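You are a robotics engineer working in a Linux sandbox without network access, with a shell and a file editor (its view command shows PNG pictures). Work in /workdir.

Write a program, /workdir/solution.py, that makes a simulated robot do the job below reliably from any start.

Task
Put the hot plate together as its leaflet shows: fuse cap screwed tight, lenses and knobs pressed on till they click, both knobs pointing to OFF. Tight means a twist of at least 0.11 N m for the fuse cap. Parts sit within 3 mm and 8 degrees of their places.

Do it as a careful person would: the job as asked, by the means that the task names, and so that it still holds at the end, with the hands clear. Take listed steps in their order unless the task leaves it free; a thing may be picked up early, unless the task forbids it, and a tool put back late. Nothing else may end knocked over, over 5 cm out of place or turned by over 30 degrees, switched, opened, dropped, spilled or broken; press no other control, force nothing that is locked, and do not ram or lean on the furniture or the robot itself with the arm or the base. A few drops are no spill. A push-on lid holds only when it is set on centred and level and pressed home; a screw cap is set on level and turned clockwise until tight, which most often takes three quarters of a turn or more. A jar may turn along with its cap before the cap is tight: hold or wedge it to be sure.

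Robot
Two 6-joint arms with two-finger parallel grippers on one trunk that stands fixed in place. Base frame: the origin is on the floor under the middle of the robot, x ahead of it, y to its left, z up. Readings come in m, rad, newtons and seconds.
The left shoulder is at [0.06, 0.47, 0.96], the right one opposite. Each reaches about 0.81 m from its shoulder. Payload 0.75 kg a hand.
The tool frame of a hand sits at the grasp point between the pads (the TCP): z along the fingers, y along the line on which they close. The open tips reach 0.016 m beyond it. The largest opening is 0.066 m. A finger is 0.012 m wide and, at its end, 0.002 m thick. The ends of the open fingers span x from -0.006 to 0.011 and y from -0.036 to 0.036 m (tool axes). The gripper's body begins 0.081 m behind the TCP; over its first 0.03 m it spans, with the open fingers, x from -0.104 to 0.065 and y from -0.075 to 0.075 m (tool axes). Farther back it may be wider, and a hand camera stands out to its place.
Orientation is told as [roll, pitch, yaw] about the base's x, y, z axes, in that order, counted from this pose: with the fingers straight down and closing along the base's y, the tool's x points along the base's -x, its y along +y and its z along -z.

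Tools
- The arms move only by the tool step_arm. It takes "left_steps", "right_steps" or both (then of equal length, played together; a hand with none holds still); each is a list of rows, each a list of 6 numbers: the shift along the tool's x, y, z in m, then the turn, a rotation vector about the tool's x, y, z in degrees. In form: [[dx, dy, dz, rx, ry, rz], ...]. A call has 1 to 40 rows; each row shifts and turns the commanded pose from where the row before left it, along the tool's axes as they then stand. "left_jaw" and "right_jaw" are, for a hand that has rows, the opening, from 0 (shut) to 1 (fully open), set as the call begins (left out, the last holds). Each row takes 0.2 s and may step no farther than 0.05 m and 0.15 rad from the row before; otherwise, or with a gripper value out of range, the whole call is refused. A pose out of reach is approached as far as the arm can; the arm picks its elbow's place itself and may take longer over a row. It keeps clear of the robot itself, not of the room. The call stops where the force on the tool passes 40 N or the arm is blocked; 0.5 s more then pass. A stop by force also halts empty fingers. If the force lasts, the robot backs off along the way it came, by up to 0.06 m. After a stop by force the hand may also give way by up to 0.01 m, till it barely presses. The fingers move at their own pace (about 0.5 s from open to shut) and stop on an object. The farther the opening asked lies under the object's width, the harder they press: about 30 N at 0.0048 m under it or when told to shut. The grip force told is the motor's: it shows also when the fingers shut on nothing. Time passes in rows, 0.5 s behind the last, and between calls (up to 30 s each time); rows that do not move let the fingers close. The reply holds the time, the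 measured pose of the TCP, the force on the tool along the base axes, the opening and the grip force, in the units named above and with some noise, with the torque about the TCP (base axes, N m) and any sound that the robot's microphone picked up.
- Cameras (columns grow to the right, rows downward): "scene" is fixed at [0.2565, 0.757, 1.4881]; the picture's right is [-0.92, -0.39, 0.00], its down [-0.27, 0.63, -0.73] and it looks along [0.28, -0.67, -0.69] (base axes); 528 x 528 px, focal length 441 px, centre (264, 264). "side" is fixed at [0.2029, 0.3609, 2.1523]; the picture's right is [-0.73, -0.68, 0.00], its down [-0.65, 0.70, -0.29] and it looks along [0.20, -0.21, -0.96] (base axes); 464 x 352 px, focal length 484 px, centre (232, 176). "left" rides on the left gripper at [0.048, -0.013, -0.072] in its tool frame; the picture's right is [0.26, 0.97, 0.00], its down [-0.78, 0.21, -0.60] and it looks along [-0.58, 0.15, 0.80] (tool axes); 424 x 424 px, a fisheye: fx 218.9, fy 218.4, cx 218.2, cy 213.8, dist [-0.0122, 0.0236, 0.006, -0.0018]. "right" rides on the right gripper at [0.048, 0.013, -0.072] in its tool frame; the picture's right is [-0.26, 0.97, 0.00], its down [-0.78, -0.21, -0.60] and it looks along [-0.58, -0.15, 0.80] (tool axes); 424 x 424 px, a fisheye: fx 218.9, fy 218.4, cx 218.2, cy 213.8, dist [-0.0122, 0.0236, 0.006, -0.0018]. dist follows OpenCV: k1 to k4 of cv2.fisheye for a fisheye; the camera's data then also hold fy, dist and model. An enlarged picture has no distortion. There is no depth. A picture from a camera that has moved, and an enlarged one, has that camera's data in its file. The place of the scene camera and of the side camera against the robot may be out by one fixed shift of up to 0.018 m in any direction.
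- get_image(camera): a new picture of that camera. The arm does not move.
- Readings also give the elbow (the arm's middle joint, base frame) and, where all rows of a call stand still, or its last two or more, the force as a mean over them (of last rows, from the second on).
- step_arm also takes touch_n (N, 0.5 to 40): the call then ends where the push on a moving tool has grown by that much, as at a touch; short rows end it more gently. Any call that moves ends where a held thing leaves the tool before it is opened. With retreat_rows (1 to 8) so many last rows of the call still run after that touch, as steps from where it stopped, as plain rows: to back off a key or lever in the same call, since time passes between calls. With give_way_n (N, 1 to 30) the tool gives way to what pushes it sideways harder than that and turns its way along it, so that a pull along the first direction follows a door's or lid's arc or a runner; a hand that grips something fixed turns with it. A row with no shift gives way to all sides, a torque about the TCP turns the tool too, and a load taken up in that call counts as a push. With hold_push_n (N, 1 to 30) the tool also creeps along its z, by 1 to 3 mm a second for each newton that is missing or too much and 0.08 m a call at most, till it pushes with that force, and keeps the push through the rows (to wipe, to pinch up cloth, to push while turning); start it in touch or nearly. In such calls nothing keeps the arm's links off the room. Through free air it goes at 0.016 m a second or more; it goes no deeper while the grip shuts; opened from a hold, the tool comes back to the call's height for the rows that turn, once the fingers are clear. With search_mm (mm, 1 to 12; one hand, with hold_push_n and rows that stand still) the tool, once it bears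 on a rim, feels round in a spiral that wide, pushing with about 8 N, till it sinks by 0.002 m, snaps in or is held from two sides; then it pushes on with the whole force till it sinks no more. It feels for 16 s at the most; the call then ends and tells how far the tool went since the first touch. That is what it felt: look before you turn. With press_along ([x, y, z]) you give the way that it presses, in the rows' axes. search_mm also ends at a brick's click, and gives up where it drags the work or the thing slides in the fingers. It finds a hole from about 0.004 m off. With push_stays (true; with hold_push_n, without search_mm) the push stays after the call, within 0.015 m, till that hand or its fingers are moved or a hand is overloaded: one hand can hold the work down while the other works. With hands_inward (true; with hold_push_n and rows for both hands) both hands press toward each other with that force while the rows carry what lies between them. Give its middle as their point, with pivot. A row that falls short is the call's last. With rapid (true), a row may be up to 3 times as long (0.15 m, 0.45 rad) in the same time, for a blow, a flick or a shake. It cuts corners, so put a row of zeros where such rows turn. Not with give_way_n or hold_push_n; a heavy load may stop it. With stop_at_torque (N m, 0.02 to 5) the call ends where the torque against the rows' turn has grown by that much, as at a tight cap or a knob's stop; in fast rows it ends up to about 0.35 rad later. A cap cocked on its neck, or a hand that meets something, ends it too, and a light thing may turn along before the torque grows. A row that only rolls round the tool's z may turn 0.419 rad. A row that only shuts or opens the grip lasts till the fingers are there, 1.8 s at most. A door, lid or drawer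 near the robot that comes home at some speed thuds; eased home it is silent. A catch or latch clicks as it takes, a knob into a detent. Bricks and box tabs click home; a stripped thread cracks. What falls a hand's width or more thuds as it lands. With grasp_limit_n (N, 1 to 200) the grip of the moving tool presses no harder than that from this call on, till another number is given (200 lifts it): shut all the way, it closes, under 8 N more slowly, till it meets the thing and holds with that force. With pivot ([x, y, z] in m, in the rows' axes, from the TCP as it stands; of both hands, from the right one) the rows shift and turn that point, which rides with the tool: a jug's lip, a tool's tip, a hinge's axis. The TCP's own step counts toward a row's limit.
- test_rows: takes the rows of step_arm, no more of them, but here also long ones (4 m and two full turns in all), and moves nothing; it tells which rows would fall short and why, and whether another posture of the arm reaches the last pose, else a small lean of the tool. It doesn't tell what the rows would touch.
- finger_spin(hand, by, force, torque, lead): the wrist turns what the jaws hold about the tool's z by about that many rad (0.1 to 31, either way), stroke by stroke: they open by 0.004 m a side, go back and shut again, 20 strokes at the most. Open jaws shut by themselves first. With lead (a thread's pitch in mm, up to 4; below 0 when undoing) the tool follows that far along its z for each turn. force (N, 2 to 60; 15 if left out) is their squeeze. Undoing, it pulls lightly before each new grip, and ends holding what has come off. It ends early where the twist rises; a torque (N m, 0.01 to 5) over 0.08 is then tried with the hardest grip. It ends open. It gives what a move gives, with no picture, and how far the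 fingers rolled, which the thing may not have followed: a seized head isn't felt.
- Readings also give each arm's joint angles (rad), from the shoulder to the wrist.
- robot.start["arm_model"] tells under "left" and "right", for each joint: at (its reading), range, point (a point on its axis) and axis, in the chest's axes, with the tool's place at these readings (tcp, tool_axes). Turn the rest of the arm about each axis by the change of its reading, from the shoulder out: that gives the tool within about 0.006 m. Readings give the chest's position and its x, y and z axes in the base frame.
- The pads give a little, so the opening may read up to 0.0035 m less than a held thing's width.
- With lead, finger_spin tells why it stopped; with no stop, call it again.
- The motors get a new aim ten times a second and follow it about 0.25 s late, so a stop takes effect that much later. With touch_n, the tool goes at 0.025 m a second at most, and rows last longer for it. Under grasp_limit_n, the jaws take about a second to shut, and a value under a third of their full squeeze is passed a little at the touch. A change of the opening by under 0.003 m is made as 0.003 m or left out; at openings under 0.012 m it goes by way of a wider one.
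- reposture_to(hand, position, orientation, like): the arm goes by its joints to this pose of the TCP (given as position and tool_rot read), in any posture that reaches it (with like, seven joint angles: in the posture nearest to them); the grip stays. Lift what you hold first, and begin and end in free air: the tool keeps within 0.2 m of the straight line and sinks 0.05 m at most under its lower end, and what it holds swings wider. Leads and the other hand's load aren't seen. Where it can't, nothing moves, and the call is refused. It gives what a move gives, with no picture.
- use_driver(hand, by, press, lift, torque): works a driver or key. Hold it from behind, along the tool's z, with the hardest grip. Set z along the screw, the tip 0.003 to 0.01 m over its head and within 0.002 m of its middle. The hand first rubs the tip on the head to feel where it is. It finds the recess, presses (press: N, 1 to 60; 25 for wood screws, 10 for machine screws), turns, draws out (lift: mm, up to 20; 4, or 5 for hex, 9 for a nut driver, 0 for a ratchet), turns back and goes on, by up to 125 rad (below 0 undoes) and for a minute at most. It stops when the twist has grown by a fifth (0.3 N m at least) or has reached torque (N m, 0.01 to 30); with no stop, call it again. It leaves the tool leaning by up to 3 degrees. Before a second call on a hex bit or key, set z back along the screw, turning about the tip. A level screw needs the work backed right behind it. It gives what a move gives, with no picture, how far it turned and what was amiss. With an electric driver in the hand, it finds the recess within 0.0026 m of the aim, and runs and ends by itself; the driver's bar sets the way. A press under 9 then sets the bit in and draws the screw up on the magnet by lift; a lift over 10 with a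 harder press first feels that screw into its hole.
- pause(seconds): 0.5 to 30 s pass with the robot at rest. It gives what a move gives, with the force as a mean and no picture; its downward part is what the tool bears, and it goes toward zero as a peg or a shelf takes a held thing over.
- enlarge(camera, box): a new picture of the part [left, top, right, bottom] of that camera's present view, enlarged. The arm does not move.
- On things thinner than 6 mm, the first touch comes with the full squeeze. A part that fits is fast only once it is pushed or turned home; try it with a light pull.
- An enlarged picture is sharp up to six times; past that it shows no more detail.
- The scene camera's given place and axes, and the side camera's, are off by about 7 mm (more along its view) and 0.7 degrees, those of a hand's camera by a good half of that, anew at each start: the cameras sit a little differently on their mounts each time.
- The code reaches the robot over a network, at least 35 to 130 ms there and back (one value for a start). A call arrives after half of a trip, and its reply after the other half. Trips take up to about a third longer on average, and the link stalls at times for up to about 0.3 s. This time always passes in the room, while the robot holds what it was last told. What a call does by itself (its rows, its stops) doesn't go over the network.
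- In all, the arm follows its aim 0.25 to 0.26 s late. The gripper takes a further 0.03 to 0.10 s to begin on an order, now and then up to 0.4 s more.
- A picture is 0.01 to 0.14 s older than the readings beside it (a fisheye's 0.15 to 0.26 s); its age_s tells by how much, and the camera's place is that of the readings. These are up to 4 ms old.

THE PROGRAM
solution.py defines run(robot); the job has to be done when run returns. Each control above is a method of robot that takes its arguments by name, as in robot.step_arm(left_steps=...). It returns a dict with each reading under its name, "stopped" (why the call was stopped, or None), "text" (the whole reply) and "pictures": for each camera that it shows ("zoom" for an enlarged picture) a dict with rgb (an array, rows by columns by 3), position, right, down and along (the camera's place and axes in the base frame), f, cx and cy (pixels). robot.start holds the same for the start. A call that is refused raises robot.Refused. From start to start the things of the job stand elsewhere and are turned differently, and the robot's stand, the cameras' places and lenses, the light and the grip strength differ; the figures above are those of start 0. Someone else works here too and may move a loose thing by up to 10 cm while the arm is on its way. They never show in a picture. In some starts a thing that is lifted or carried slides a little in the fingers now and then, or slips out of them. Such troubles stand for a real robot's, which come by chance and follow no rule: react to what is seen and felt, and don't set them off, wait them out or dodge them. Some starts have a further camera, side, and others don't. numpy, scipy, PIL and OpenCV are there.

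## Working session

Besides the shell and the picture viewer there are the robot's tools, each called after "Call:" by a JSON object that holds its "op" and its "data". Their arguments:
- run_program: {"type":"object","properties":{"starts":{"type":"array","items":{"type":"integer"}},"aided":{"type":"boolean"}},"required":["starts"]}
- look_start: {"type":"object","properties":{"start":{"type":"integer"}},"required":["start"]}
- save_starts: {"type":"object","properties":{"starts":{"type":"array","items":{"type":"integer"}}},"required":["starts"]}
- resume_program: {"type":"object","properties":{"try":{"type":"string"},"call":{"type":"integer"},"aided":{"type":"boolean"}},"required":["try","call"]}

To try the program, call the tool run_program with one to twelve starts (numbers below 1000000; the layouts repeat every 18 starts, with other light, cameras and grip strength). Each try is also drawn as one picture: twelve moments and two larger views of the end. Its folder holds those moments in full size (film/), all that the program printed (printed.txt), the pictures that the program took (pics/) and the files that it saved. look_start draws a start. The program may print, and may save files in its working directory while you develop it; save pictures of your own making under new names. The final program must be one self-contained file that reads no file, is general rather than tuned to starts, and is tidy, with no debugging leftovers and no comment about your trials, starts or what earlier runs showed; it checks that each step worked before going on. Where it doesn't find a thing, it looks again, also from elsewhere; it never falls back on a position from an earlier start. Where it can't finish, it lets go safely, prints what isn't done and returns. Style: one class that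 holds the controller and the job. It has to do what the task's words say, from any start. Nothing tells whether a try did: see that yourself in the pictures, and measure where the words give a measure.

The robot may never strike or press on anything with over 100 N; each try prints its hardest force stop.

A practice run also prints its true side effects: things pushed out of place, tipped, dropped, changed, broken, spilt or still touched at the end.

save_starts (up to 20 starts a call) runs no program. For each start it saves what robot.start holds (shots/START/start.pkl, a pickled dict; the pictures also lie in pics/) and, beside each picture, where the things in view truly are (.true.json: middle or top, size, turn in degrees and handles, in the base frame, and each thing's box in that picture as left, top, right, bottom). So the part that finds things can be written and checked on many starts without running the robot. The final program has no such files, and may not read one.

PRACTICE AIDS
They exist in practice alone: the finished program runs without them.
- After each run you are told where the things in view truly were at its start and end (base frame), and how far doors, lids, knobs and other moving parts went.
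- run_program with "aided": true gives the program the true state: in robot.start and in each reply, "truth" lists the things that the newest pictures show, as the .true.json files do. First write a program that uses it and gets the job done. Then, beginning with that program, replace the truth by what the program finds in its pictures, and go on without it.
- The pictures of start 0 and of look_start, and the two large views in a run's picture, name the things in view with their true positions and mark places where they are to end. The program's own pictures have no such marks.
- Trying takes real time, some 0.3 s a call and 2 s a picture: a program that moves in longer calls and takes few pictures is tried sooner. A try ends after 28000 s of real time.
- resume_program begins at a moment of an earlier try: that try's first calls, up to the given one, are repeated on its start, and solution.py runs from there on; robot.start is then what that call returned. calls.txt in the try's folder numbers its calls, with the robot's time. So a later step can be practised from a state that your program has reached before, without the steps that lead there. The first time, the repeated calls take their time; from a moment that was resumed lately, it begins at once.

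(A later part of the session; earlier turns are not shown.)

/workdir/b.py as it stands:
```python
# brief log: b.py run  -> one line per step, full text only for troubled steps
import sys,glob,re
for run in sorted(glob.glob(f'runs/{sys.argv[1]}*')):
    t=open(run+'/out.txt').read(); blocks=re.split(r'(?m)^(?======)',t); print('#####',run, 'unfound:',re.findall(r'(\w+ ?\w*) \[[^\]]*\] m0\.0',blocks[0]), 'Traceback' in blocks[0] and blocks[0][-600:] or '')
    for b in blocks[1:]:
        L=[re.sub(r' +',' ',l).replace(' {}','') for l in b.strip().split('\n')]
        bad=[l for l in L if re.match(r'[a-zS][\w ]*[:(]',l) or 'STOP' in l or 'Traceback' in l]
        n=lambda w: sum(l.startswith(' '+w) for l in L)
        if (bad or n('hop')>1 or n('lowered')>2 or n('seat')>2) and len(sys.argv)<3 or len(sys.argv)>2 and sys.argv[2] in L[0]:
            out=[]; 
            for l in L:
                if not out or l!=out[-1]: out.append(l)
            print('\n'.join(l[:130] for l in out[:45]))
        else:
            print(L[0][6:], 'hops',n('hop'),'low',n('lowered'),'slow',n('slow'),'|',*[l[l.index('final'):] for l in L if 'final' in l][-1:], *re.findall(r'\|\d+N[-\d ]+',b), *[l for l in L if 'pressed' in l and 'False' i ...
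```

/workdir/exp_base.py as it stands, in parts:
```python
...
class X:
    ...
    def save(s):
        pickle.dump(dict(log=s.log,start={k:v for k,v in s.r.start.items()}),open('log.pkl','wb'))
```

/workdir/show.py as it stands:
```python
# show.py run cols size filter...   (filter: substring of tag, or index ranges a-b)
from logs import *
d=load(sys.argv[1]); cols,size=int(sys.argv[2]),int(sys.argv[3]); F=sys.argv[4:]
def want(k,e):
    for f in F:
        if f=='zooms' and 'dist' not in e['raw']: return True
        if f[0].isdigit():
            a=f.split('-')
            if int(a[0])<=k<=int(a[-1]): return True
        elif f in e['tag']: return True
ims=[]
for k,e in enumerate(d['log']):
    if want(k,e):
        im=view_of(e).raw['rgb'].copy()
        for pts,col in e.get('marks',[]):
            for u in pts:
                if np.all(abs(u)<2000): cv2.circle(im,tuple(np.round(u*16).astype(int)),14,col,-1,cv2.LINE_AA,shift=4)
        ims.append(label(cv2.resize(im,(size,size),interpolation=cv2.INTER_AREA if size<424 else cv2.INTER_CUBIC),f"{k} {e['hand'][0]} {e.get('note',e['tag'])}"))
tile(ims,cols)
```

View /workdir/tmp/a.png

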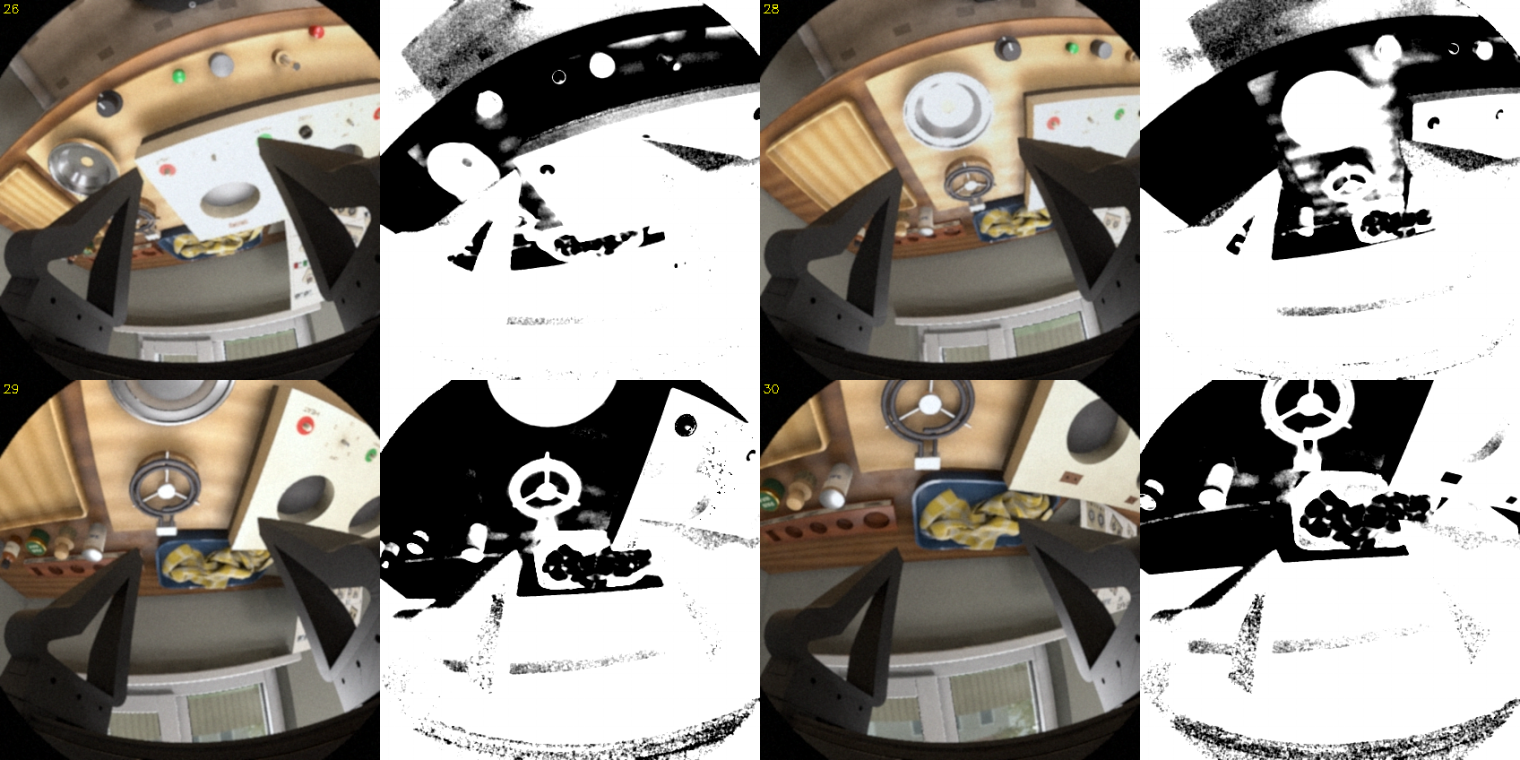

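Call:
{"op": "run_program", "data": {"starts": [72,74,75,83,77,79,87,86], "aided": true}}

```text
start 72: the program ran to its end; ended at 1115 s after 678 calls; force stops 0; side effects: none; picture: runs/028_start72/film.png
truly, at the start (base frame, m): large chrome bowl middle [0.48, 0.37, 0.768], turned -90.0 degrees; large heating element middle [0.658, 0.37, 0.77], turned -90.0 degrees; small chrome bowl middle [0.441, -0.292, 0.768], turned 57.0 degrees; small heating element middle [0.658, -0.26, 0.77], turned -90.0 degrees; cartridge fuse middle [0.427, 0.075, 0.776], turned -90.0 degrees; control knob middle [0.429, 0.25, 0.763], turned -65.0 degrees; control knob middle [0.412, -0.111, 0.763], turned -98.0 degrees; red lamp lens middle [0.415, 0.184, 0.76], turned -25.0 degrees; red lamp lens middle [0.386, 0.057, 0.748], turned 20.0 degrees; green lamp lens middle [0.448, -0.038, 0.76], turned 92.0 degrees; fuse cap middle [0.441, -0.167, 0.764], turned 58.0 degrees; hot plate middle [0.612, 0.055, 0.788], turned -90.0 degrees; hot plate parts board middle [0.575, 0.055, 0.755], turned -90.0 degrees
truly, at the end (base frame, m): large chrome bowl middle [0.621, 0.152, 0.806], turned -161.0 degrees; large heating element middle [0.64, 0.151, 0.814], turned -91.0 degrees; small chrome bowl middle [0.623, -0.049, 0.806], turned 7.0 degrees; small heating element middle [0.639, -0.05, 0.814], turned -90.0 degrees; control knob middle [0.511, 0.152, 0.823], turned -88.0 degrees; control knob middle [0.51, -0.048, 0.823], turned -92.0 degrees; red lamp lens middle [0.511, 0.216, 0.82], turned -15.0 degrees; red lamp lens middle [0.51, -0.112, 0.82], turned 59.0 degrees; green lamp lens middle [0.51, 0.02, 0.82], turned 111.0 degrees; fuse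 cap middle [0.51, 0.078, 0.824], turned -102.0 degrees; bamboo tray middle [0.55, -0.52, 0.755], turned -90.0 degrees; folded teal t-shirt middle [0.585, 0.586, 0.771], turned -89.0 degrees; folded teal t-shirt middle [0.595, 0.59, 0.75], turned -91.0 degrees

start 74: the program ran to its end; ended at 1022 s after 725 calls; force stops 0; side effects: none; picture: runs/028_start74/film.png
truly, at the start (base frame, m): large chrome bowl middle [0.48, 0.27, 0.768], turned -90.0 degrees; large heating element middle [0.658, 0.27, 0.77], turned -90.0 degrees; small chrome bowl middle [0.48, -0.36, 0.768], turned -90.0 degrees; small heating element middle [0.658, -0.36, 0.77], turned -90.0 degrees; cartridge fuse middle [0.427, -0.025, 0.776], turned -90.0 degrees; control knob middle [0.429, 0.15, 0.763], turned -65.0 degrees; control knob middle [0.602, -0.452, 0.763], turned 18.0 degrees; red lamp lens middle [0.417, 0.019, 0.76], turned 162.0 degrees; red lamp lens middle [0.438, -0.142, 0.76], turned 179.0 degrees; green lamp lens middle [0.385, -0.029, 0.748], turned -139.0 degrees; fuse cap middle [0.42, 0.099, 0.764], turned 4.0 degrees; hot plate middle [0.612, -0.045, 0.788], turned -90.0 degrees; hot plate parts board middle [0.575, -0.045, 0.755], turned -90.0 degrees
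truly, at the end (base frame, m): large chrome bowl middle [0.624, 0.051, 0.806], turned -169.0 degrees; large heating element middle [0.64, 0.051, 0.814], turned -89.0 degrees; small chrome bowl middle [0.623, -0.149, 0.806], turned -121.0 degrees; small heating element middle [0.641, -0.148, 0.814], turned -90.0 degrees; control knob middle [0.511, 0.051, 0.823], turned -88.0 degrees; control knob middle [0.511, -0.149, 0.823], turned -88.0 degrees; red lamp lens middle [0.511, 0.115, 0.82], turned 172.0 degrees; red lamp lens middle [0.511, -0.213, 0.82], turned 60.0 degrees; green lamp lens middle [0.511, -0.081, 0.82], turned -97.0 degrees; fuse cap middle [0.511, -0.023, 0.824], turned -60.0 degrees; folded teal t-shirt middle [0.585, 0.486, 0.771], turned -89.0 degrees; folded teal t-shirt middle [0.595, 0.49, 0.75], turned -91.0 degrees; bamboo tray middle [0.55, -0.62, 0.755], turned -90.0 degrees

start 75: the program ran to its end; ended at 857 s after 605 calls; force stops 0; side effects: none; picture: runs/028_start75/film.png
truly, at the start (base frame, m): large chrome bowl middle [0.43, 0.32, 0.768], turned -90.0 degrees; large heating element middle [0.608, 0.32, 0.77], turned -90.0 degrees; small chrome bowl middle [0.414, -0.337, 0.768], turned -9.0 degrees; small heating element middle [0.629, -0.333, 0.77], turned -10.0 degrees; cartridge fuse middle [0.377, 0.025, 0.776], turned -90.0 degrees; control knob middle [0.352, 0.207, 0.763], turned 69.0 degrees; control knob middle [0.352, -0.191, 0.763], turned -105.0 degrees; red lamp lens middle [0.352, 0.057, 0.76], turned -109.0 degrees; red lamp lens middle [0.328, 0.0, 0.748], turned -12.0 degrees; green lamp lens middle [0.457, -0.229, 0.76], turned 88.0 degrees; fuse cap middle [0.376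, -0.087, 0.764], turned 69.0 degrees; hot plate middle [0.562, 0.005, 0.788], turned -90.0 degrees; hot plate parts board middle [0.525, 0.005, 0.755], turned -90.0 degrees
truly, at the end (base frame, m): large chrome bowl middle [0.573, 0.101, 0.806], turned -151.0 degrees; large heating element middle [0.59, 0.101, 0.814], turned -90.0 degrees; small chrome bowl middle [0.573, -0.098, 0.806], turned 9.0 degrees; small heating element middle [0.59, -0.099, 0.814], turned -90.0 degrees; control knob middle [0.461, 0.102, 0.823], turned -89.0 degrees; control knob middle [0.461, -0.098, 0.823], turned -92.0 degrees; red lamp lens middle [0.461, 0.166, 0.82], turned -88.0 degrees; red lamp lens middle [0.46, -0.162, 0.82], turned 10.0 degrees; green lamp lens middle [0.461, -0.03, 0.82], turned 66.0 degrees; fuse cap middle [0.461, 0.028, 0.824], turned -37.0 degrees; folded teal t-shirt middle [0.535, 0.535, 0.771], turned -89.0 degrees; bamboo tray middle [0.5, -0.57, 0.755], turned -90.0 degrees; folded teal t-shirt middle [0.545, 0.539, 0.75], turned -91.0 degrees; scouring salt tub middle [0.705, -0.45, 0.773], turned -90.0 degrees

start 83: the program ran to its end; ended at 911 s after 595 calls; force stops 0; side effects: none; picture: runs/028_start83/film.png
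truly, at the start (base frame, m): large chrome bowl middle [0.38, 0.32, 0.768], turned -90.0 degrees; large heating element middle [0.558, 0.32, 0.77], turned -90.0 degrees; small chrome bowl middle [0.358, -0.327, 0.768], turned -126.0 degrees; small heating element middle [0.595, -0.323, 0.769], turned -174.0 degrees; cartridge fuse middle [0.327, 0.025, 0.776], turned -90.0 degrees; control knob middle [0.307, 0.136, 0.763], turned 93.0 degrees; control knob middle [0.286, -0.194, 0.759], turned -109.0 degrees; red lamp lens middle [0.298, 0.022, 0.76], turned 146.0 degrees; red lamp lens middle [0.352, -0.006, 0.76], turned 132.0 degrees; green lamp lens middle [0.34, -0.049, 0.76], turned 123.0 degrees; fuse cap middle [0.298, -0.061, 0.764], turned 112.0 degrees; hot plate middle [0.512, 0.005, 0.788], turned -90.0 degrees; hot plate parts board middle [0.475, 0.005, 0.755], turned -90.0 degrees
truly, at the end (base frame, m): large chrome bowl middle [0.523, 0.1, 0.806], turned -129.0 degrees; large heating element middle [0.539, 0.101, 0.814], turned -90.0 degrees; small chrome bowl middle [0.522, -0.099, 0.806], turned -87.0 degrees; small heating element middle [0.541, -0.099, 0.814], turned -90.0 degrees; control knob middle [0.411, 0.101, 0.823], turned -94.0 degrees; control knob middle [0.411, -0.099, 0.823], turned -90.0 degrees; red lamp lens middle [0.411, 0.165, 0.82], turned 127.0 degrees; red lamp lens middle [0.411, -0.163, 0.82], turned 173.0 degrees; green lamp lens middle [0.411, -0.031, 0.82], turned 155.0 degrees; fuse cap middle [0.411, 0.027, 0.824], turned 42.0 degrees; folded teal t-shirt middle [0.485, 0.536, 0.771], turned -89.0 degrees; bamboo tray middle [0.45, -0.57, 0.755], turned -90.0 degrees; folded teal t-shirt middle [0.495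, 0.54, 0.75], turned -91.0 degrees; scouring salt tub middle [0.655, -0.45, 0.773], turned -90.0 degrees; palm brush middle [0.655, -0.52, 0.771], turned -90.0 degrees; pan wax tin middle [0.655, -0.595, 0.758], turned -90.0 degrees

start 77: the program ran to its end; ended at 831 s after 612 calls; force stops 0; side effects: none; picture: runs/028_start77/film.png
truly, at the start (base frame, m): large chrome bowl middle [0.38, 0.32, 0.768], turned -90.0 degrees; large heating element middle [0.558, 0.32, 0.77], turned -90.0 degrees; small chrome bowl middle [0.361, -0.317, 0.768], turned -167.0 degrees; small heating element middle [0.558, -0.31, 0.77], turned -90.0 degrees; cartridge fuse middle [0.327, 0.025, 0.776], turned -90.0 degrees; control knob middle [0.31, 0.207, 0.763], turned -173.0 degrees; control knob middle [0.304, -0.118, 0.763], turned -39.0 degrees; red lamp lens middle [0.296, -0.002, 0.76], turned 154.0 degrees; red lamp lens middle [0.347, 0.09, 0.76], turned 64.0 degrees; green lamp lens middle [0.488, -0.387, 0.76], turned -88.0 degrees; fuse cap middle [0.327, -0.045, 0.764], turned -90.0 degrees; hot plate middle [0.512, 0.005, 0.788], turned -90.0 degrees; hot plate parts board middle [0.475, 0.005, 0.755], turned -90.0 degrees
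truly, at the end (base frame, m): large chrome bowl middle [0.524, 0.101, 0.806], turned -81.0 degrees; large heating element middle [0.54, 0.1, 0.814], turned -90.0 degrees; small chrome bowl middle [0.524, -0.1, 0.806], turned -177.0 degrees; small heating element middle [0.541, -0.099, 0.814], turned -90.0 degrees; control knob middle [0.411, 0.101, 0.823], turned -92.0 degrees; control knob middle [0.411, -0.099, 0.823], turned -93.0 degrees; red lamp lens middle [0.411, -0.163, 0.82], turned 133.0 degrees; red lamp lens middle [0.411, 0.165, 0.82], turned 23.0 degrees; green lamp lens middle [0.411, -0.031, 0.82], turned -47.0 degrees; fuse cap middle [0.411, 0.027, 0.824], turned 163.0 degrees; folded teal t-shirt middle [0.485, 0.535, 0.771], turned -89.0 degrees; bamboo tray middle [0.45, -0.57, 0.755], turned -90.0 degrees; folded teal t-shirt middle [0.495, 0.539, 0.75], turned -91.0 degrees; scouring salt tub middle [0.655, -0.45, 0.773], turned -90.0 degrees; palm brush middle [0.655, -0.52, 0.771], turned -90.0 degrees; pan wax tin middle [0.655, -0.595, 0.758], turned -90.0 degrees

start 79: the program ran to its end; ended at 868 s after 663 calls; force stops 0; side effects: none; picture: runs/028_start79/film.png
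truly, at the start (base frame, m): large chrome bowl middle [0.38, 0.32, 0.768], turned -90.0 degrees; large heating element middle [0.558, 0.32, 0.77], turned -90.0 degrees; small chrome bowl middle [0.38, -0.31, 0.768], turned -90.0 degrees; small heating element middle [0.553, -0.31, 0.77], turned 121.0 degrees; cartridge fuse middle [0.327, 0.025, 0.776], turned -90.0 degrees; control knob middle [0.329, 0.2, 0.763], turned -65.0 degrees; control knob middle [0.311, -0.15, 0.763], turned 156.0 degrees; red lamp lens middle [0.316, 0.116, 0.76], turned 96.0 degrees; red lamp lens middle [0.297, -0.218, 0.76], turned 24.0 degrees; green lamp lens middle [0.307, -0.097, 0.76], turned -106.0 degrees; fuse cap middle [0.301, -0.012, 0.764], turned -91.0 degrees; hot plate middle [0.512, 0.005, 0.788], turned -90.0 degrees; scouring salt tub middle [0.655, -0.45, 0.773], turned -90.0 degrees; hot plate parts board middle [0.475, 0.005, 0.755], turned -90.0 degrees; bamboo tray middle [0.45, -0.57, 0.755], turned -90.0 degrees; palm brush middle [0.655, -0.52, 0.771], turned -90.0 degrees
truly, at the end (base frame, m): large chrome bowl middle [0.524, 0.101, 0.806], turned -70.0 degrees; large heating element middle [0.54, 0.101, 0.814], turned -90.0 degrees; small chrome bowl middle [0.523, -0.099, 0.806], turned -61.0 degrees; small heating element middle [0.54, -0.1, 0.814], turned -89.0 degrees; control knob middle [0.411, 0.101, 0.823], turned -88.0 degrees; control knob middle [0.411, -0.099, 0.823], turned -91.0 degrees; red lamp lens middle [0.411, 0.165, 0.82], turned 105.0 degrees; red lamp lens middle [0.411, -0.163, 0.82], turned 13.0 degrees; green lamp lens middle [0.411, -0.031, 0.82], turned -117.0 degrees; fuse cap middle [0.411, 0.027, 0.824], turned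 -169.0 degrees; folded teal t-shirt middle [0.485, 0.535, 0.771], turned -89.0 degrees; bamboo tray middle [0.45, -0.57, 0.755], turned -90.0 degrees; folded teal t-shirt middle [0.495, 0.539, 0.75], turned -91.0 degrees; scouring salt tub middle [0.655, -0.45, 0.773], turned -90.0 degrees; palm brush middle [0.655, -0.52, 0.771], turned -90.0 degrees; pan wax tin middle [0.655, -0.595, 0.758], turned -90.0 degrees

start 87: the program ran to its end; ended at 903 s after 609 calls; force stops 0; side effects: none; picture: runs/028_start87/film.png
truly, at the start (base frame, m): large chrome bowl middle [0.43, 0.27, 0.768], turned -90.0 degrees; large heating element middle [0.608, 0.27, 0.77], turned -90.0 degrees; small chrome bowl middle [0.409, -0.361, 0.768], turned -165.0 degrees; small heating element middle [0.608, -0.37, 0.77], turned 17.0 degrees; cartridge fuse middle [0.377, -0.025, 0.776], turned -90.0 degrees; control knob middle [0.379, 0.15, 0.763], turned -65.0 degrees; control knob middle [0.379, -0.24, 0.763], turned -130.0 degrees; red lamp lens middle [0.368, -0.187, 0.76], turned -164.0 degrees; red lamp lens middle [0.356, 0.066, 0.76], turned 29.0 degrees; green lamp lens middle [0.335, -0.151, 0.748], turned 24.0 degrees; fuse cap middle [0.368, -0.07, 0.764], turned -40.0 degrees; hot plate middle [0.562, -0.045, 0.788], turned -90.0 degrees; hot plate parts board middle [0.525, -0.045, 0.755], turned -90.0 degrees
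truly, at the end (base frame, m): large chrome bowl middle [0.572, 0.05, 0.806], turned -61.0 degrees; large heating element middle [0.589, 0.05, 0.814], turned -89.0 degrees; small chrome bowl middle [0.571, -0.15, 0.806], turned -163.0 degrees; small heating element middle [0.59, -0.15, 0.814], turned -89.0 degrees; control knob middle [0.459, 0.05, 0.823], turned -89.0 degrees; control knob middle [0.461, -0.15, 0.823], turned -91.0 degrees; red lamp lens middle [0.461, -0.214, 0.82], turned -174.0 degrees; red lamp lens middle [0.459, 0.114, 0.82], turned 40.0 degrees; green lamp lens middle [0.46, -0.082, 0.82], turned 75.0 degrees; fuse cap middle [0.46, -0.024, 0.824], turned -128.0 degrees; folded teal t-shirt middle [0.535, 0.485, 0.771], turned -89.0 degrees; folded teal t-shirt middle [0.545, 0.489, 0.75], turned -91.0 degrees; bamboo tray middle [0.5, -0.62, 0.755], turned -90.0 degrees; scouring salt tub middle [0.705, -0.5, 0.773], turned -90.0 degrees

start 86: the simulator could not run this start; take another
```

```bash
cd /workdir; ls runs | tail -8; python3 b.py 028 | grep -vE "hops 1 low [12] slow [01] \| final tilt [0-9]+ > [0-9]+ *$" | cut -c1-170
```

```text
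028_start72
028_start74
028_start75
028_start77
028_start79
028_start83
028_start86
028_start87
##### runs/028_start72 unfound: [] 
===== small bowl t 284 call 52
 hop right cost 4.3 final tilt 30 > 30
 best #46 small bowl False s0.16 m0.70 [-161. -350. -60.] tilt 19 9.3 -2.3 0.0
small bowl: it is not where it was
 search small bowl
 best #48 small bowl True s0.65 m2.32 [-119. -306. -60.] tilt 0
 hop right cost 4.2 final tilt 30 > 30
 best #49 small bowl True s0.87 m2.62 [-120. -305. -60.] tilt 0 -0.6 1.3 -0.3
 taken #50 s0.82 3.3 30.9
 grip #51 s0.73 -3.1 -1.8 -1.2 -0.8 0.0 2.9
 grip #52 s0.79 -0.2 -0.1 0.0 -0.1 0.0 0.1
 lowered 1.4 1.3 0.3 F -1.2
 seat #53 s0.74 1.3 0.4 -0.0 -0.0 0.0 -50.0 []
 TRUE small bowl [ 13.2 -104. -6. ] foot -22.0 top 10.0 yaw 97.0 tilt 0
fuse t 493 call 158 hops 1 low 1 slow 2 | final tilt 10 > 10 
fuse cap t 544 call 199 hops 1 low 1 slow 1 | final tilt 40 > 40 |0N 7  |22N 2 -2 -4 -3  |22N 1 -9 -1 -2  |22N -1 -2 -7 2  |22N 2 -7 -5 -0     |22N 5 -6 -2 10  |22N 0 -7 
===== green lens t 830 call 356
 hop left cost 1.6 final tilt 20 > 20
 best #106 green lens True s1.00 m2.58 [-162. -93. -60.] tilt 0 3.1 -4.4 0.5
green lens: it lies otherwise than was thought
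 hop right cost 2.8 final tilt 30 > 30
 best #108 green lens True s0.94 m2.50 [-163. -92. -60.] tilt 0 -1.0 0.9 0.1
 taken #109 s0.87 15.0 30.9
 grip #111 s0.88 0.5 -0.5 -0.1 -0.1 0.3 0.0
 grip #113 s0.85 0.1 -0.0 -0.4 -0.2 0.1 0.0
 slow settle 8 call 378
 lowered 0.2 0.6 2.0 F 4.1
 pressed True n 6 drift [-0.3 -0.3 -2.4] F 19.1 ['snap']
 seat #115 s0.96 -0.3 -0.2 0.3 -0.0 0.0 20.2 ['snap']
 TRUE green lens [-99.8 -35. 8. ] foot 0.0 top 16.0 yaw 201.0 tilt 0
===== red lens t 898 call 395
 hop right cost 2.5 final tilt 25 > 25
 best #117 red lens True s0.99 m2.50 [-225. 3. -71.] tilt 0 0.7 -0.2 1.1
red lens: the hand does not get to its place
 hop right cost 2.8 final tilt 20 > 20
 best #120 red lens True s1.00 m2.14 [-207. 4. -66.] tilt 1 3.6 0.4 4.7
red lens: it lies otherwise than was thought
 hop right cost 2.3 final tilt 15 > 15
 best #122 red lens True s1.00 m2.46 [-224. -0. -72.] tilt 0 -3.3 -1.9 -5.5
red lens: it lies otherwise than was thought
 hop right cost 3.4 final tilt 25 > 25
 best #124 red lens True s0.97 m2.47 [-224. 1. -71.] tilt 0 -0.4 1.2 0.3
 slow settle 7 call 430
 taken #125 s0.98 15.0 31.2
 grip #127 s0.82 -0.2 0.2 -0.3 0.1 -0.0 -0.1
 grip #129 s0.82 -0.2 -0.1 -0.4 -0.2 -0.0 0.0
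 lowered 0.3 0.2 1.1 F 8.7
 pressed True n 3 drift [-0.9 -0.3 -1.1] F 13.5 ['snap']
 seat #131 s0.97 -0.4 -0.2 0.2 -0.1 0.3 40.1 ['snap']
 TRUE red lens [-98.8 161. 8. ] foot 0.0 top 16.0 yaw 75.0 tilt 0
 TRUE red lens [ -99.8 -167. 8. ] foot 0.0 top 16.0 yaw 149.0 tilt 0
knob t 1052 call 483 hops 1 low 1 slow 0 | final tilt 15 > 15 The hot plate is put together.
##### runs/028_start74 unfound: [] 
===== fuse cap t 418 call 178
 hop right cost 2.6 final tilt 25 > 25
 best #73 fuse cap True s0.85 m2.45 [-192. 144. -59.] tilt 0 0.8 -0.0 1.1
fuse cap: something is in the way of the fingers
 hop left cost 3.0 final tilt 30 > 30
 best #76 fuse cap True s0.65 m2.18 [-191. 144. -60.] tilt 0 0.4 0.3 -0.7
 taken #77 s0.69 25.9 32.6
 grip #79 s0.87 0.1 0.2 0.6 -0.1 -0.1 0.1
 grip #81 s0.81 -0.1 -0.2 0.5 -0.1 -0.0 0.0
 lowered 2.2 -2.1 4.5 F 13.2
 lowered 2.2 -2.4 4.6 F 6.3
 grip #83 s0.87 -0.2 0.5 -0.2 0.7 0.6 0.0
 lowered 1.5 -1.4 3.3 F 9.3
 seat #85 s0.40 1.2 -0.3 0.6 -2.9 -1.0 -40.0 []
 |0N 4 -1 6 |22N -5 -7 6 |22N 1 -1 4 |22N -2 -4 0 |22N -1 -2 2 |22N 6 -6 2 |22N 1 -3 0 |22N -1 -4 -5 slow settle 7 call 311
 |22N -6 -3 12 |22N -2 -0 9 |22N 17 |22N 19 seat #100 s0.68 -0.1 -0.0 -4.0 0.1 -0.2 -0.0 []
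 TRUE fuse cap [-99.8 22. 12. ] foot 0.0 top 25.0 yaw 30.0 tilt 0
===== red lens t 791 call 405
 hop right cost 0.0 final tilt 0 > 0
 best #120 red lens True s0.98 m2.43 [-173. -97. -60.] tilt 0 2.6 -4.8 0.5
red lens: it lies otherwise than was thought
 hop right cost 0.4 final tilt 5 > 5
 best #122 red lens True s0.82 m2.21 [-173. -97. -60.] tilt 0 0.7 -0.8 -0.3
 taken #123 s0.80 14.8 33.1
 grip #125 s0.93 1.1 0.6 0.2 0.1 -0.1 -0.1
 grip #127 s0.93 0.1 0.0 0.1 -0.1 0.0 -0.0
 lowered 0.7 0.5 1.6 F 9.7
 pressed True n 4 drift [-0.3 -0.2 -1.4] F 20.0 ['snap']
 seat #129 s0.94 0.2 -0.1 0.7 -0.4 -0.2 -119.8 ['snap']
 TRUE red lens [-99.8 160. 8. ] foot 0.0 top 16.0 yaw 262.0 tilt 0
 TRUE red lens [ -99.8 -168. 8. ] foot 0.0 top 16.0 yaw 150.0 tilt 0
===== knob t 889 call 462
 hop right cost 0.4 final tilt 0 > 0
 best #140 knob True s0.71 m2.88 [ -8. -407. -60.] tilt 0 1.0 -0.0 0.6
 taken #141 s0.74 26.6 33.3
 grip #143 s0.76 1.7 -1.0 -0.0 -0.1 -0.1 -0.7
 grip #145 s0.77 -0.3 0.0 -0.6 -0.0 0.0 0.0
 lowered 0.9 0.7 10.3 F 11.8
 lowered 1.3 1.0 10.0 F 20.5
 grip #147 s0.78 -0.0 -0.1 -0.2 0.2 0.7 -0.1
 lowered 0.9 0.4 10.2 F 8.0
 lowered 1.1 0.3 9.9 F 16.5
 grip #149 s0.78 -0.1 -0.2 -0.0 0.1 0.4 -0.0
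 lowered 0.2 -0.1 10.2 F 13.9
 lowered 3.1 -0.3 3.5 F 19.5
 grip #151 s0.67 -3.4 0.7 1.8 6.1 16.3 -2.1
 lowered 0.4 0.2 10.2 F 11.9
 lowered 0.9 1.3 9.5 F 20.1
 grip #153 s0.65 -0.4 -0.5 0.2 -0.5 0.9 -0.6
 lowered 1.7 0.8 1.1 F 10.3
 pressed True n 4 drift [-0.6 -0.1 -1.4] F 14.9 ['snap']
 seat #155 s0.76 -0.1 0.1 -0.1 0.2 0.3 0.2 ['snap']
 TRUE knob [-99.8 96. 11. ] foot 0.0 top 22.0 yaw 2.0 tilt 0
 TRUE knob [ -99.8 -104. 11. ] foot 0.0 top 22.0 yaw 2.0 tilt 0
The hot plate is put together.
##### runs/028_start75 unfound: [] 
===== small bowl t 214 call 48
 hop right cost 0.6 final tilt 10 > 10
 best #40 small bowl True s0.76 m2.45 [-148. -342. -60.] tilt 0 -0.6 1.2 -0.0
 taken #41 s0.77 3.7 33.3
small bowl: it slipped out of the fingers
 search small bowl
 best #42 small bowl True s0.76 m2.47 [-152. -353. -60.] tilt 0
 hop right cost 0.8 final tilt 10 > 10
 best #43 small bowl True s0.63 m2.29 [-151. -352. -60.] tilt 0 0.2 0.8 -0.7
 taken #44 s0.78 4.1 32.5
 grip #45 s0.68 5.9 -2.3 1.7 1.1 -0.3 -4.8
 grip #46 s0.72 0.1 -0.2 0.6 -0.1 0.2 -0.1
 lowered 0.7 1.4 0.7 F 6.7
 seat #47 s0.70 0.8 1.4 0.6 0.0 0.0 20.2 []
 TRUE small bowl [ 13.2 -103. -6. ] foot -22.0 top 10.0 yaw 100.0 tilt 0
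fuse cap t 409 call 180 hops 1 low 1 slow 0 | final tilt 20 > 20 |0N -0 -3 -1 9  |22N -2 -2 5 8  |22N 5 -0 1 14  |22N -4 -5 2 2  |22N -2 -2 1 -6  |22N 4 -4 2 5  |22N -2 -
knob t 803 call 428 hops 1 low 1 slow 0 | final tilt 0 > 0 The hot plate is put together.
##### runs/028_start77 unfound: [] 
===== fuse cap t 374 call 191
 hop right cost 15.8 [-169. -266. -47.] tilt 50 > 40
 best #64 fuse cap True s0.83 m2.40 [-185. -49. -60.] tilt 0 -3.3 5.1 -25.2
fuse cap: it lies otherwise than was thought
 hop left cost 0.2 final tilt 5 > 5
 best #66 fuse cap True s0.72 m2.28 [-184. -49. -60.] tilt 0 0.9 0.3 0.1
 taken #67 s0.75 25.5 29.0
 grip #69 s0.88 0.5 -0.4 -0.1 -0.0 0.1 0.0
 grip #71 s0.88 0.6 0.0 0.1 0.1 -0.0 0.0
 lowered 1.3 -0.4 2.8 F 3.4
 seat #73 s0.84 -0.0 1.1 1.9 0.7 -1.9 -99.9 []
 |0N -1 -4 0 0 |22N 1 1 -4 0 |22N 2 4 2 -6 |22N -3 4 0 5 |22N -3 2 -3 3 |22N 3 2 -1 5 |22N 6 0 2 5 |22N 1 -1 21 |22N 24 seat #85 s
 TRUE fuse cap [-99.8 22. 12. ] foot 0.0 top 25.0 yaw 253.0 tilt 0
knob t 700 call 389 hops 1 low 2 slow 0 | final tilt 0 > 0  pressed False n 6 drift [ 0.1 0.8 -3.2] F 20.4 [] 
knob t 765 call 430 hops 1 low 1 slow 1 | final tilt 0 > 0 The hot plate is put together.
##### runs/028_start79 unfound: [] 
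===== fuse cap t 371 call 178
 hop left cost 0.1 final tilt 5 > 5
 best #64 fuse cap True s0.70 m2.23 [-210. -17. -60.] tilt 0 -1.1 2.2 -0.2
 taken #65 s0.77 25.3 32.7
 grip #67 s0.91 -0.4 0.3 -0.6 0.1 0.1 0.0
 grip #69 s0.88 -0.1 0.1 -0.3 0.1 0.1 0.0
 lowered 2.3 -1.7 3.1 F 13.2
 best #73 fuse cap True s0.76 m1.70 [-100. 23. 6.] tilt 26 -2.2 1.3 -1.6
 seat #71 s0.38 0.5 0.9 1.8 16.5 20.6 9.9 []
 hop right cost 1.3 final tilt 21 > 20
 best #75 fuse cap True s0.70 m1.64 [-100. 22. 7.] tilt 24 -0.6 -1.3 1.2
fuse cap: something is in the way of the fingers
 hop left cost 1.8 final tilt 5 > 25
 best #78 fuse cap True s0.72 m1.66 [-100. 22. 6.] tilt 26 -0.5 0.4 -0.1
 slow settle 7 call 231
 taken #79 s0.71 25.5 33.2
 grip #81 s0.79 0.2 0.3 0.1 -1.8 -4.4 -0.9
 grip #83 s0.68 -0.6 -0.2 -0.2 -0.3 -0.7 0.0
 lowered 0.8 -0.7 2.9 F 9.3
 seat #85 s0.67 -0.5 1.2 1.1 0.7 -0.2 9.6 []
 |0N -1 |22N 2 -2 4 -3 |22N -6 -1 6 0 |22N -3 1 2 4 |22N -0 -5 1 5 |22N 2 -4 1 4 |22N 3 -2 -1 19 |22N -2 -4 4 32 |22N 18 slow sett
 |29N 24 seat #98 s0.78 -0.5 0.3 -2.8 -0.4 -2.6 0.0 []
 TRUE fuse cap [-99.8 22. 12. ] foot 0.0 top 25.0 yaw -79.0 tilt 0
knob t 795 call 462 hops 1 low 2 slow 0 | final tilt 0 > 0 |200N -3   The hot plate is put together.
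##### runs/028_start83 unfound: [] 
fuse cap t 442 call 170 hops 1 low 1 slow 0 | final tilt 10 > 10 |0N 0 1 2 1  |22N -3 -0 2 3  |22N -3 -1 5 8     |22N 4 2 13  |22N -5 -1 -1 8  |22N -1 -2 -1 1  |22N -6 2 
green lens t 675 call 313 hops 1 low 2 slow 0 | final tilt 5 > 5  pressed False n 7 drift [-0.6 -0.9 -4.8] F 19.8 [] 
knob t 850 call 414 hops 1 low 1 slow 0 | final tilt 21 > 10 The hot plate is put together.
##### runs/028_start86 unfound: [] 
===== large bowl t 264 call 17
 hop left cost 0.4 final tilt 5 > 5
 best #43 large bowl True s0.66 m2.26 [-137. 340. -60.] tilt 0 -5.7 24.4 -0.5
large bowl: it lies otherwise than was thought
 hop left cost 0.5 final tilt 5 > 5
 best #44 large bowl True s0.73 m2.44 [-138. 345. -60.] tilt 0 -0.3 5.4 0.3
 taken #45 s0.82 3.2 33.2
 grip #46 s0.81 -1.5 -4.2 -1.3 -0.1 0.6 -2.5
 grip #47 s0.83 -0.3 -0.1 0.5 0.1 0.1 0.0
 lowered 1.3 -1.6 1.1 F 10.4
 seat #48 s0.86 0.4 -0.6 0.5 0.3 0.4 -30.0 []
 TRUE large bowl [12.2 95. -6. ] foot -22.0 top 10.0 yaw -30.0 tilt 0
fuse cap t 463 call 176 hops 1 low 1 slow 0 | final tilt 20 > 20 |0N 2  |22N -2 -2 -4 7  |22N 6 -4 1 5  |22N 1 -3 2 -1  |22N 9 -8 -1 -2  |22N 6 -1 -0 7  |22N -3 -6 2 9  |
===== red lens t 652 call 286
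 hop left cost 0.3 final tilt 10 > 10
 best #97 red lens True s0.99 m2.44 [-172. -11. -60.] tilt 0 -3.0 3.9 -0.3
red lens: something is in the way of the fingers
 hop left cost 0.7 final tilt 5 > 5
 best #100 red lens True s0.89 m2.31 [-172. -11. -60.] tilt 0 1.3 -0.8 0.5
 taken #101 s0.86 14.6 32.8
 grip #103 s0.90 0.6 -0.7 -0.8 -0.1 -0.1 -0.0
 grip #105 s0.87 0.6 -0.1 0.5 0.2 -0.1 0.1
 lowered 0.2 0.2 2.1 F 6.4
 pressed True n 3 drift [ 0.6 0.2 -1.3] F 16.4 ['snap']
 seat #107 s0.98 0.3 0.1 0.8 0.4 -0.1 160.6 ['snap']
 TRUE red lens [-99.8 160. 8. ] foot 0.0 top 16.0 yaw 98.0 tilt 0
green lens t 701 call 319 hops 1 low 0 slow 0 | final tilt 10 > 10  hop right cost 0.7 final tilt 10 > 10
##### runs/028_start87 unfound: [] 
===== small bowl t 251 call 50
 hop right cost 0.2 final tilt 5 > 5
 best #40 small bowl True s0.78 m2.44 [-149. -316. -60.] tilt 0 2.5 0.5 0.2
small bowl: it is not where it was
 hop right cost 0.3 final tilt 0 > 0
 best #42 small bowl False s0.05 m0.32 [-151. -310. -60.] tilt 0 -2.2 6.0 -0.1
small bowl: it is not where it was
 search small bowl
 best #43 small bowl True s0.66 m2.09 [ -81. -300. -60.] tilt 0
 hop right cost 0.3 final tilt 0 > 0
 best #44 small bowl True s0.81 m2.52 [ -80. -300. -60.] tilt 0 0.7 -0.2 0.0
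 taken #45 s0.69 3.5 31.9
 grip #46 s0.78 -0.3 6.8 -0.9 0.2 0.2 4.9
 grip #47 s0.84 0.2 0.9 -0.5 0.1 0.1 0.0
 lowered -0.6 0.1 2.4 F 0.7
 seat #48 s0.83 -0.9 -0.8 0.2 -0.2 0.1 0.1 []
 TRUE small bowl [ 11.2 -105. -6. ] foot -22.0 top 10.0 yaw -73.0 tilt 0
fuse cap t 453 call 188 hops 1 low 1 slow 0 | final tilt 14 > 15 |0N 6 -0 0 7  |22N -2 -2 2 -4  |22N 1 -7 -4 -1  |22N 1 -6 -3 -3  |22N 5 -0 1 -2  |22N 5 -6 -2 1  |22N 4 -
knob t 849 call 428 hops 1 low 1 slow 0 | final tilt 0 > 0 The hot plate is put together.
```

```bash
cd /workdir; ls runs/028_start86; tail -5 runs/028_start86/out.txt | cut -c1-200; tail -3 runs/028_start86/calls.txt | cut -c1-300; python3 show.py 028_start74 4 380 72-75 && cp tmp/a.png tmp/a1.png; python3 show.py 028_start72 4 380 116-119 && python3 - <<'EOF'
from PIL import Image
a,b=Image.open('/workdir/tmp/a1.png'),Image.open('/workdir/tmp/a.png'); m=Image.new('RGB',(a.width,a.height*2)); m.paste(a,(0,0)); m.paste(b,(0,a.height)); m.save('/workdir/tmp/a.png')
EOF
cat t23.py
```

```text
out.txt
pics
printed.txt
solution.py
  pressed True n 3 drift [ 0.6  0.2 -1.3] F 16.4 ['snap']
  seat #107 s0.98 0.3 0.1 0.8 0.4 -0.1 160.6 ['snap']
   TRUE red lens [-99.8 160.    8. ] foot 0.0 top 16.0 yaw 98.0 tilt 0 {}
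===== green lens t 701 call 319
  hop right cost 0.7 final tilt 10 > 10
from logs import *
d=load(sys.argv[1]); h=sys.argv[2]; a,b=map(int,sys.argv[3:5]); j=fake_job(d); arm=j.arms[h]; C=d['calls']
for k in range(a,b):
    r=C[k]['reply']; aim,q=C[k][h]; q0=C[k-1][h][1]; aim0=C[k-1][h][0]
    T=arm_forward(arm,q+j.joint_errors(arm,q,j.state))
    print(k,'daim',((aim-aim0)*1e3).round().astype(int),'dq',((q-q0)*1e3).round().astype(int),'lag',((aim-q)*1e3).round().astype(int),'tip',(carry(inverse(j.plate())@T,TIP)*1e3).round(1),'F',np.round(r[h+'_contact_force']).astype(int))tail: cannot open 'runs/028_start86/calls.txt' for reading: No such file or directory
```

View /workdir/tmp/a.png

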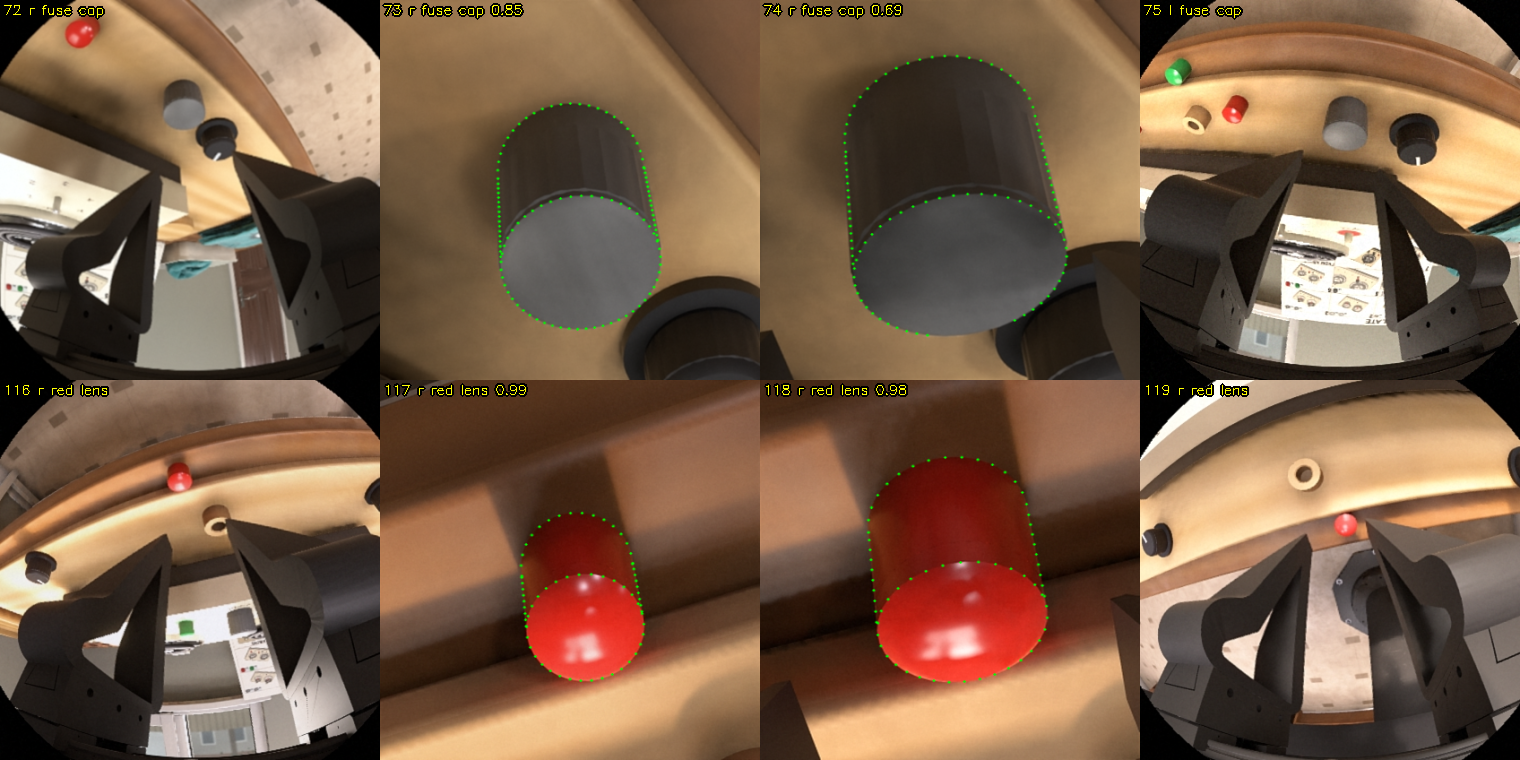

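```bash
cd /workdir && python3 t23.py 028_start74 right 178 190 | cut -c1-170; echo; python3 t23.py 028_start72 right 396 416 | cut -c1-170
```

```text
178 daim [ 233  208 -149   -5 -133   69] dq [ 235  164 -137  -18 -150   75] lag [ -3  28 -10  10   3  -2] tip [-191.5  148.8    4.9] F [1 2 4]
179 daim [ -4  40 -10   1 -20  -2] dq [-11  65 -28  10  -5  -3] lag [  5   3   8   2 -12  -2] tip [-187.6  143.6  -28. ] F [ -8 -12   2]
180 daim [  9 -32  22   3 -13   0] dq [ 6  0 10  3 -5 -2] lag [  8 -29  20   2 -20   0] tip [-192.2  144.6  -31.5] F [12 21 -5]
181 daim [  0 -10   6   0  -8   0] dq [  1  -7  12   4 -12   0] lag [  6 -33  14  -2 -15   0] tip [-193.2  145.6  -30.7] F [ 2  3 -5]
182 daim [ -4  -4 -14  -7   9   0] dq [ -1 -10  -4  -2   2  -1] lag [  3 -27   3  -6  -8   0] tip [-190.8  147.   -22.5] F [11 19 -5]
183 daim [  0  60   2  -1 -38   0] dq [  0  31  -4  -5 -32   0] lag [  3   3  10  -2 -14   1] tip [-188.9  148.1  -38.6] F [-12 -17   3]
184 daim [  0 -59 -12  -1  52   5] dq [ -1 -20 -10   0  47   5] lag [  4 -36   8  -2  -8   1] tip [-190.1  145.5  -25.3] F [ 2  4 -7]
185 daim [-1013 -1363  1298   -17   507    39] dq [-1023 -1399  1312     0   494    28] lag [ 14   0  -6 -19   5  13] tip [-282.6 -425.7  195.8] F [9 0 3]
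186 daim [-15 -11   9  18  -3 -11] dq [-1 -2  2  0  2 -1] lag [-1 -9  2 -2  0  3] tip [-283.5 -426.   195.7] F [7 0 1]
187 daim [0 0 0 0 0 0] dq [-1 -1  1  0  0  1] lag [ 0 -8  0 -2  0  2] tip [-283.9 -426.1  195.6] F [6 1 0]
188 daim [0 0 0 0 0 0] dq [0 0 0 0 1 0] lag [ 0 -9  0 -2 -1  2] tip [-284.  -426.1  195.5] F [6 0 0]
189 daim [0 0 0 0 0 0] dq [0 0 0 0 0 0] lag [ 0 -8  0 -2 -1  2] tip [-284.1 -426.1  195.5] F [6 0 0]

396 daim [ -4  49  25 -12 -53  29] dq [ -7  62  12  -3 -44  10] lag [ 0  1 13 -4 -8 11] tip [-222.3    1.8  -51.4] F [ -7 -18   4]
397 daim [  6 -32   7   0  -4   8] dq [ 0  0  2  0 -3  4] lag [  6 -31  18  -4  -9  15] tip [-222.3    1.8  -52. ] F [ 6 10 -6]
398 daim [ 3 -9  5  0  0  0] dq [ 0 -8  2  0  0  5] lag [  9 -33  21  -4  -9  10] tip [-222.     2.7  -48. ] F [11 23 -6]
399 daim [  3  46   2  -8 -23  11] dq [  3  11  12  -2 -25   7] lag [  9   2  11 -10  -7  14] tip [-224.1    3.4  -58.1] F [ -6 -15   5]
400 daim [  0  18 -18  -7  -2   6] dq [  2  15 -11  -7  -3  12] lag [ 8  4  4 -9 -6  9] tip [-223.8    4.2  -63.6] F [ -7 -14   4]
401 daim [-4  2  0  0  0 -9] dq [ 0  0  0 -8 -7  1] lag [ 3  6  3 -2  1 -1] tip [-222.4    5.2  -63.1] F [-2 -6  4]
402 daim [-2  2  0 11 12 -6] dq [ 0  3 -1  4 14 -9] lag [ 1  5  5  5 -1  3] tip [-224.     2.1  -65.5] F [ -8 -16   3]
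403 daim [ -2 -23   0   4 -10   0] dq [ 0  0 -9  7  2 -2] lag [  0 -19  14   2 -13   5] tip [-223.9    4.5  -63. ] F [-3 -7 -1]
404 daim [-1 -1 17  0 -8 10] dq [  0   0  19   1 -19   6] lag [ -2 -20  12   0  -3   8] tip [-225.6    3.4  -68.6] F [ 8 20 -3]
405 daim [ -2   0 -16  -7  15   0] dq [-3 -2 -3  0 12  0] lag [ -1 -18  -2  -7   0   8] tip [-224.2    1.2  -66.8] F [-2 -3 -4]
406 daim [ 4  0 -6 -4  0  0] dq [  0   0 -11  -5   4   0] lag [  3 -18   3  -6  -4   8] tip [-222.3    3.   -63.2] F [ 0 -4 -3]
407 daim [  1   0  12   0 -10   0] dq [ 0  0  0 -4 -7  7] lag [  4 -18  14  -2  -7   1] tip [-221.2    4.1  -62.7] F [ 7 16 -4]
408 daim [  1   0   4   8   0 -12] dq [  0   0  19   0 -11  -6] lag [  5 -18   0   5   4  -4] tip [-223.     1.5  -68.3] F [ 7 18 -6]
409 daim [  1   0 -21   5  16   0] dq [  0  -1 -19  10  16  -7] lag [  6 -17  -2   0   5   3] tip [-223.3    4.   -63. ] F [-2 -6 -3]
410 daim [  0 -43   0   9  39 -20] dq [  0 -30 -10  15  50 -26] lag [  6 -31   7  -6  -6   9] tip [-224.7    2.1  -43.7] F [ 4  9 -7]
411 daim [  -16    -5   -30    88    64 -3202] dq [   -7   -38   -34    80    62 -3199] lag [-3  2 11  2 -4  6] tip [-223.7    6.2  -13.5] F [-1 -1  3]
412 daim [  1 -43 -42   6  59 -28] dq [ -4 -31  -1  12  40 -19] lag [  2  -9 -30  -3  16  -3] tip [-224.4    2.4    4.2] F [ 3  7 -6]
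413 daim [-126  -29  136  361 -206 1878] dq [-124  -66  127  363 -201 1874] lag [  0  28 -21  -5  11   1] tip [-221.2    7.    -3.2] F [1 1 3]
414 daim [ -2 -66 -14   3  50   3] dq [ -1  -7 -40  -3  68   7] lag [ -1 -32   6   1  -7  -3] tip [-221.5    4.8   11.5] F [ 3  5 -6]
415 daim [ 137  111  -20 -454   37 1331] dq [ 134   84  -44 -449   44 1322] lag [  2  -5  30  -4 -14   6] tip [-221.3    6.2  -11.4] F [-1  0  3]
```

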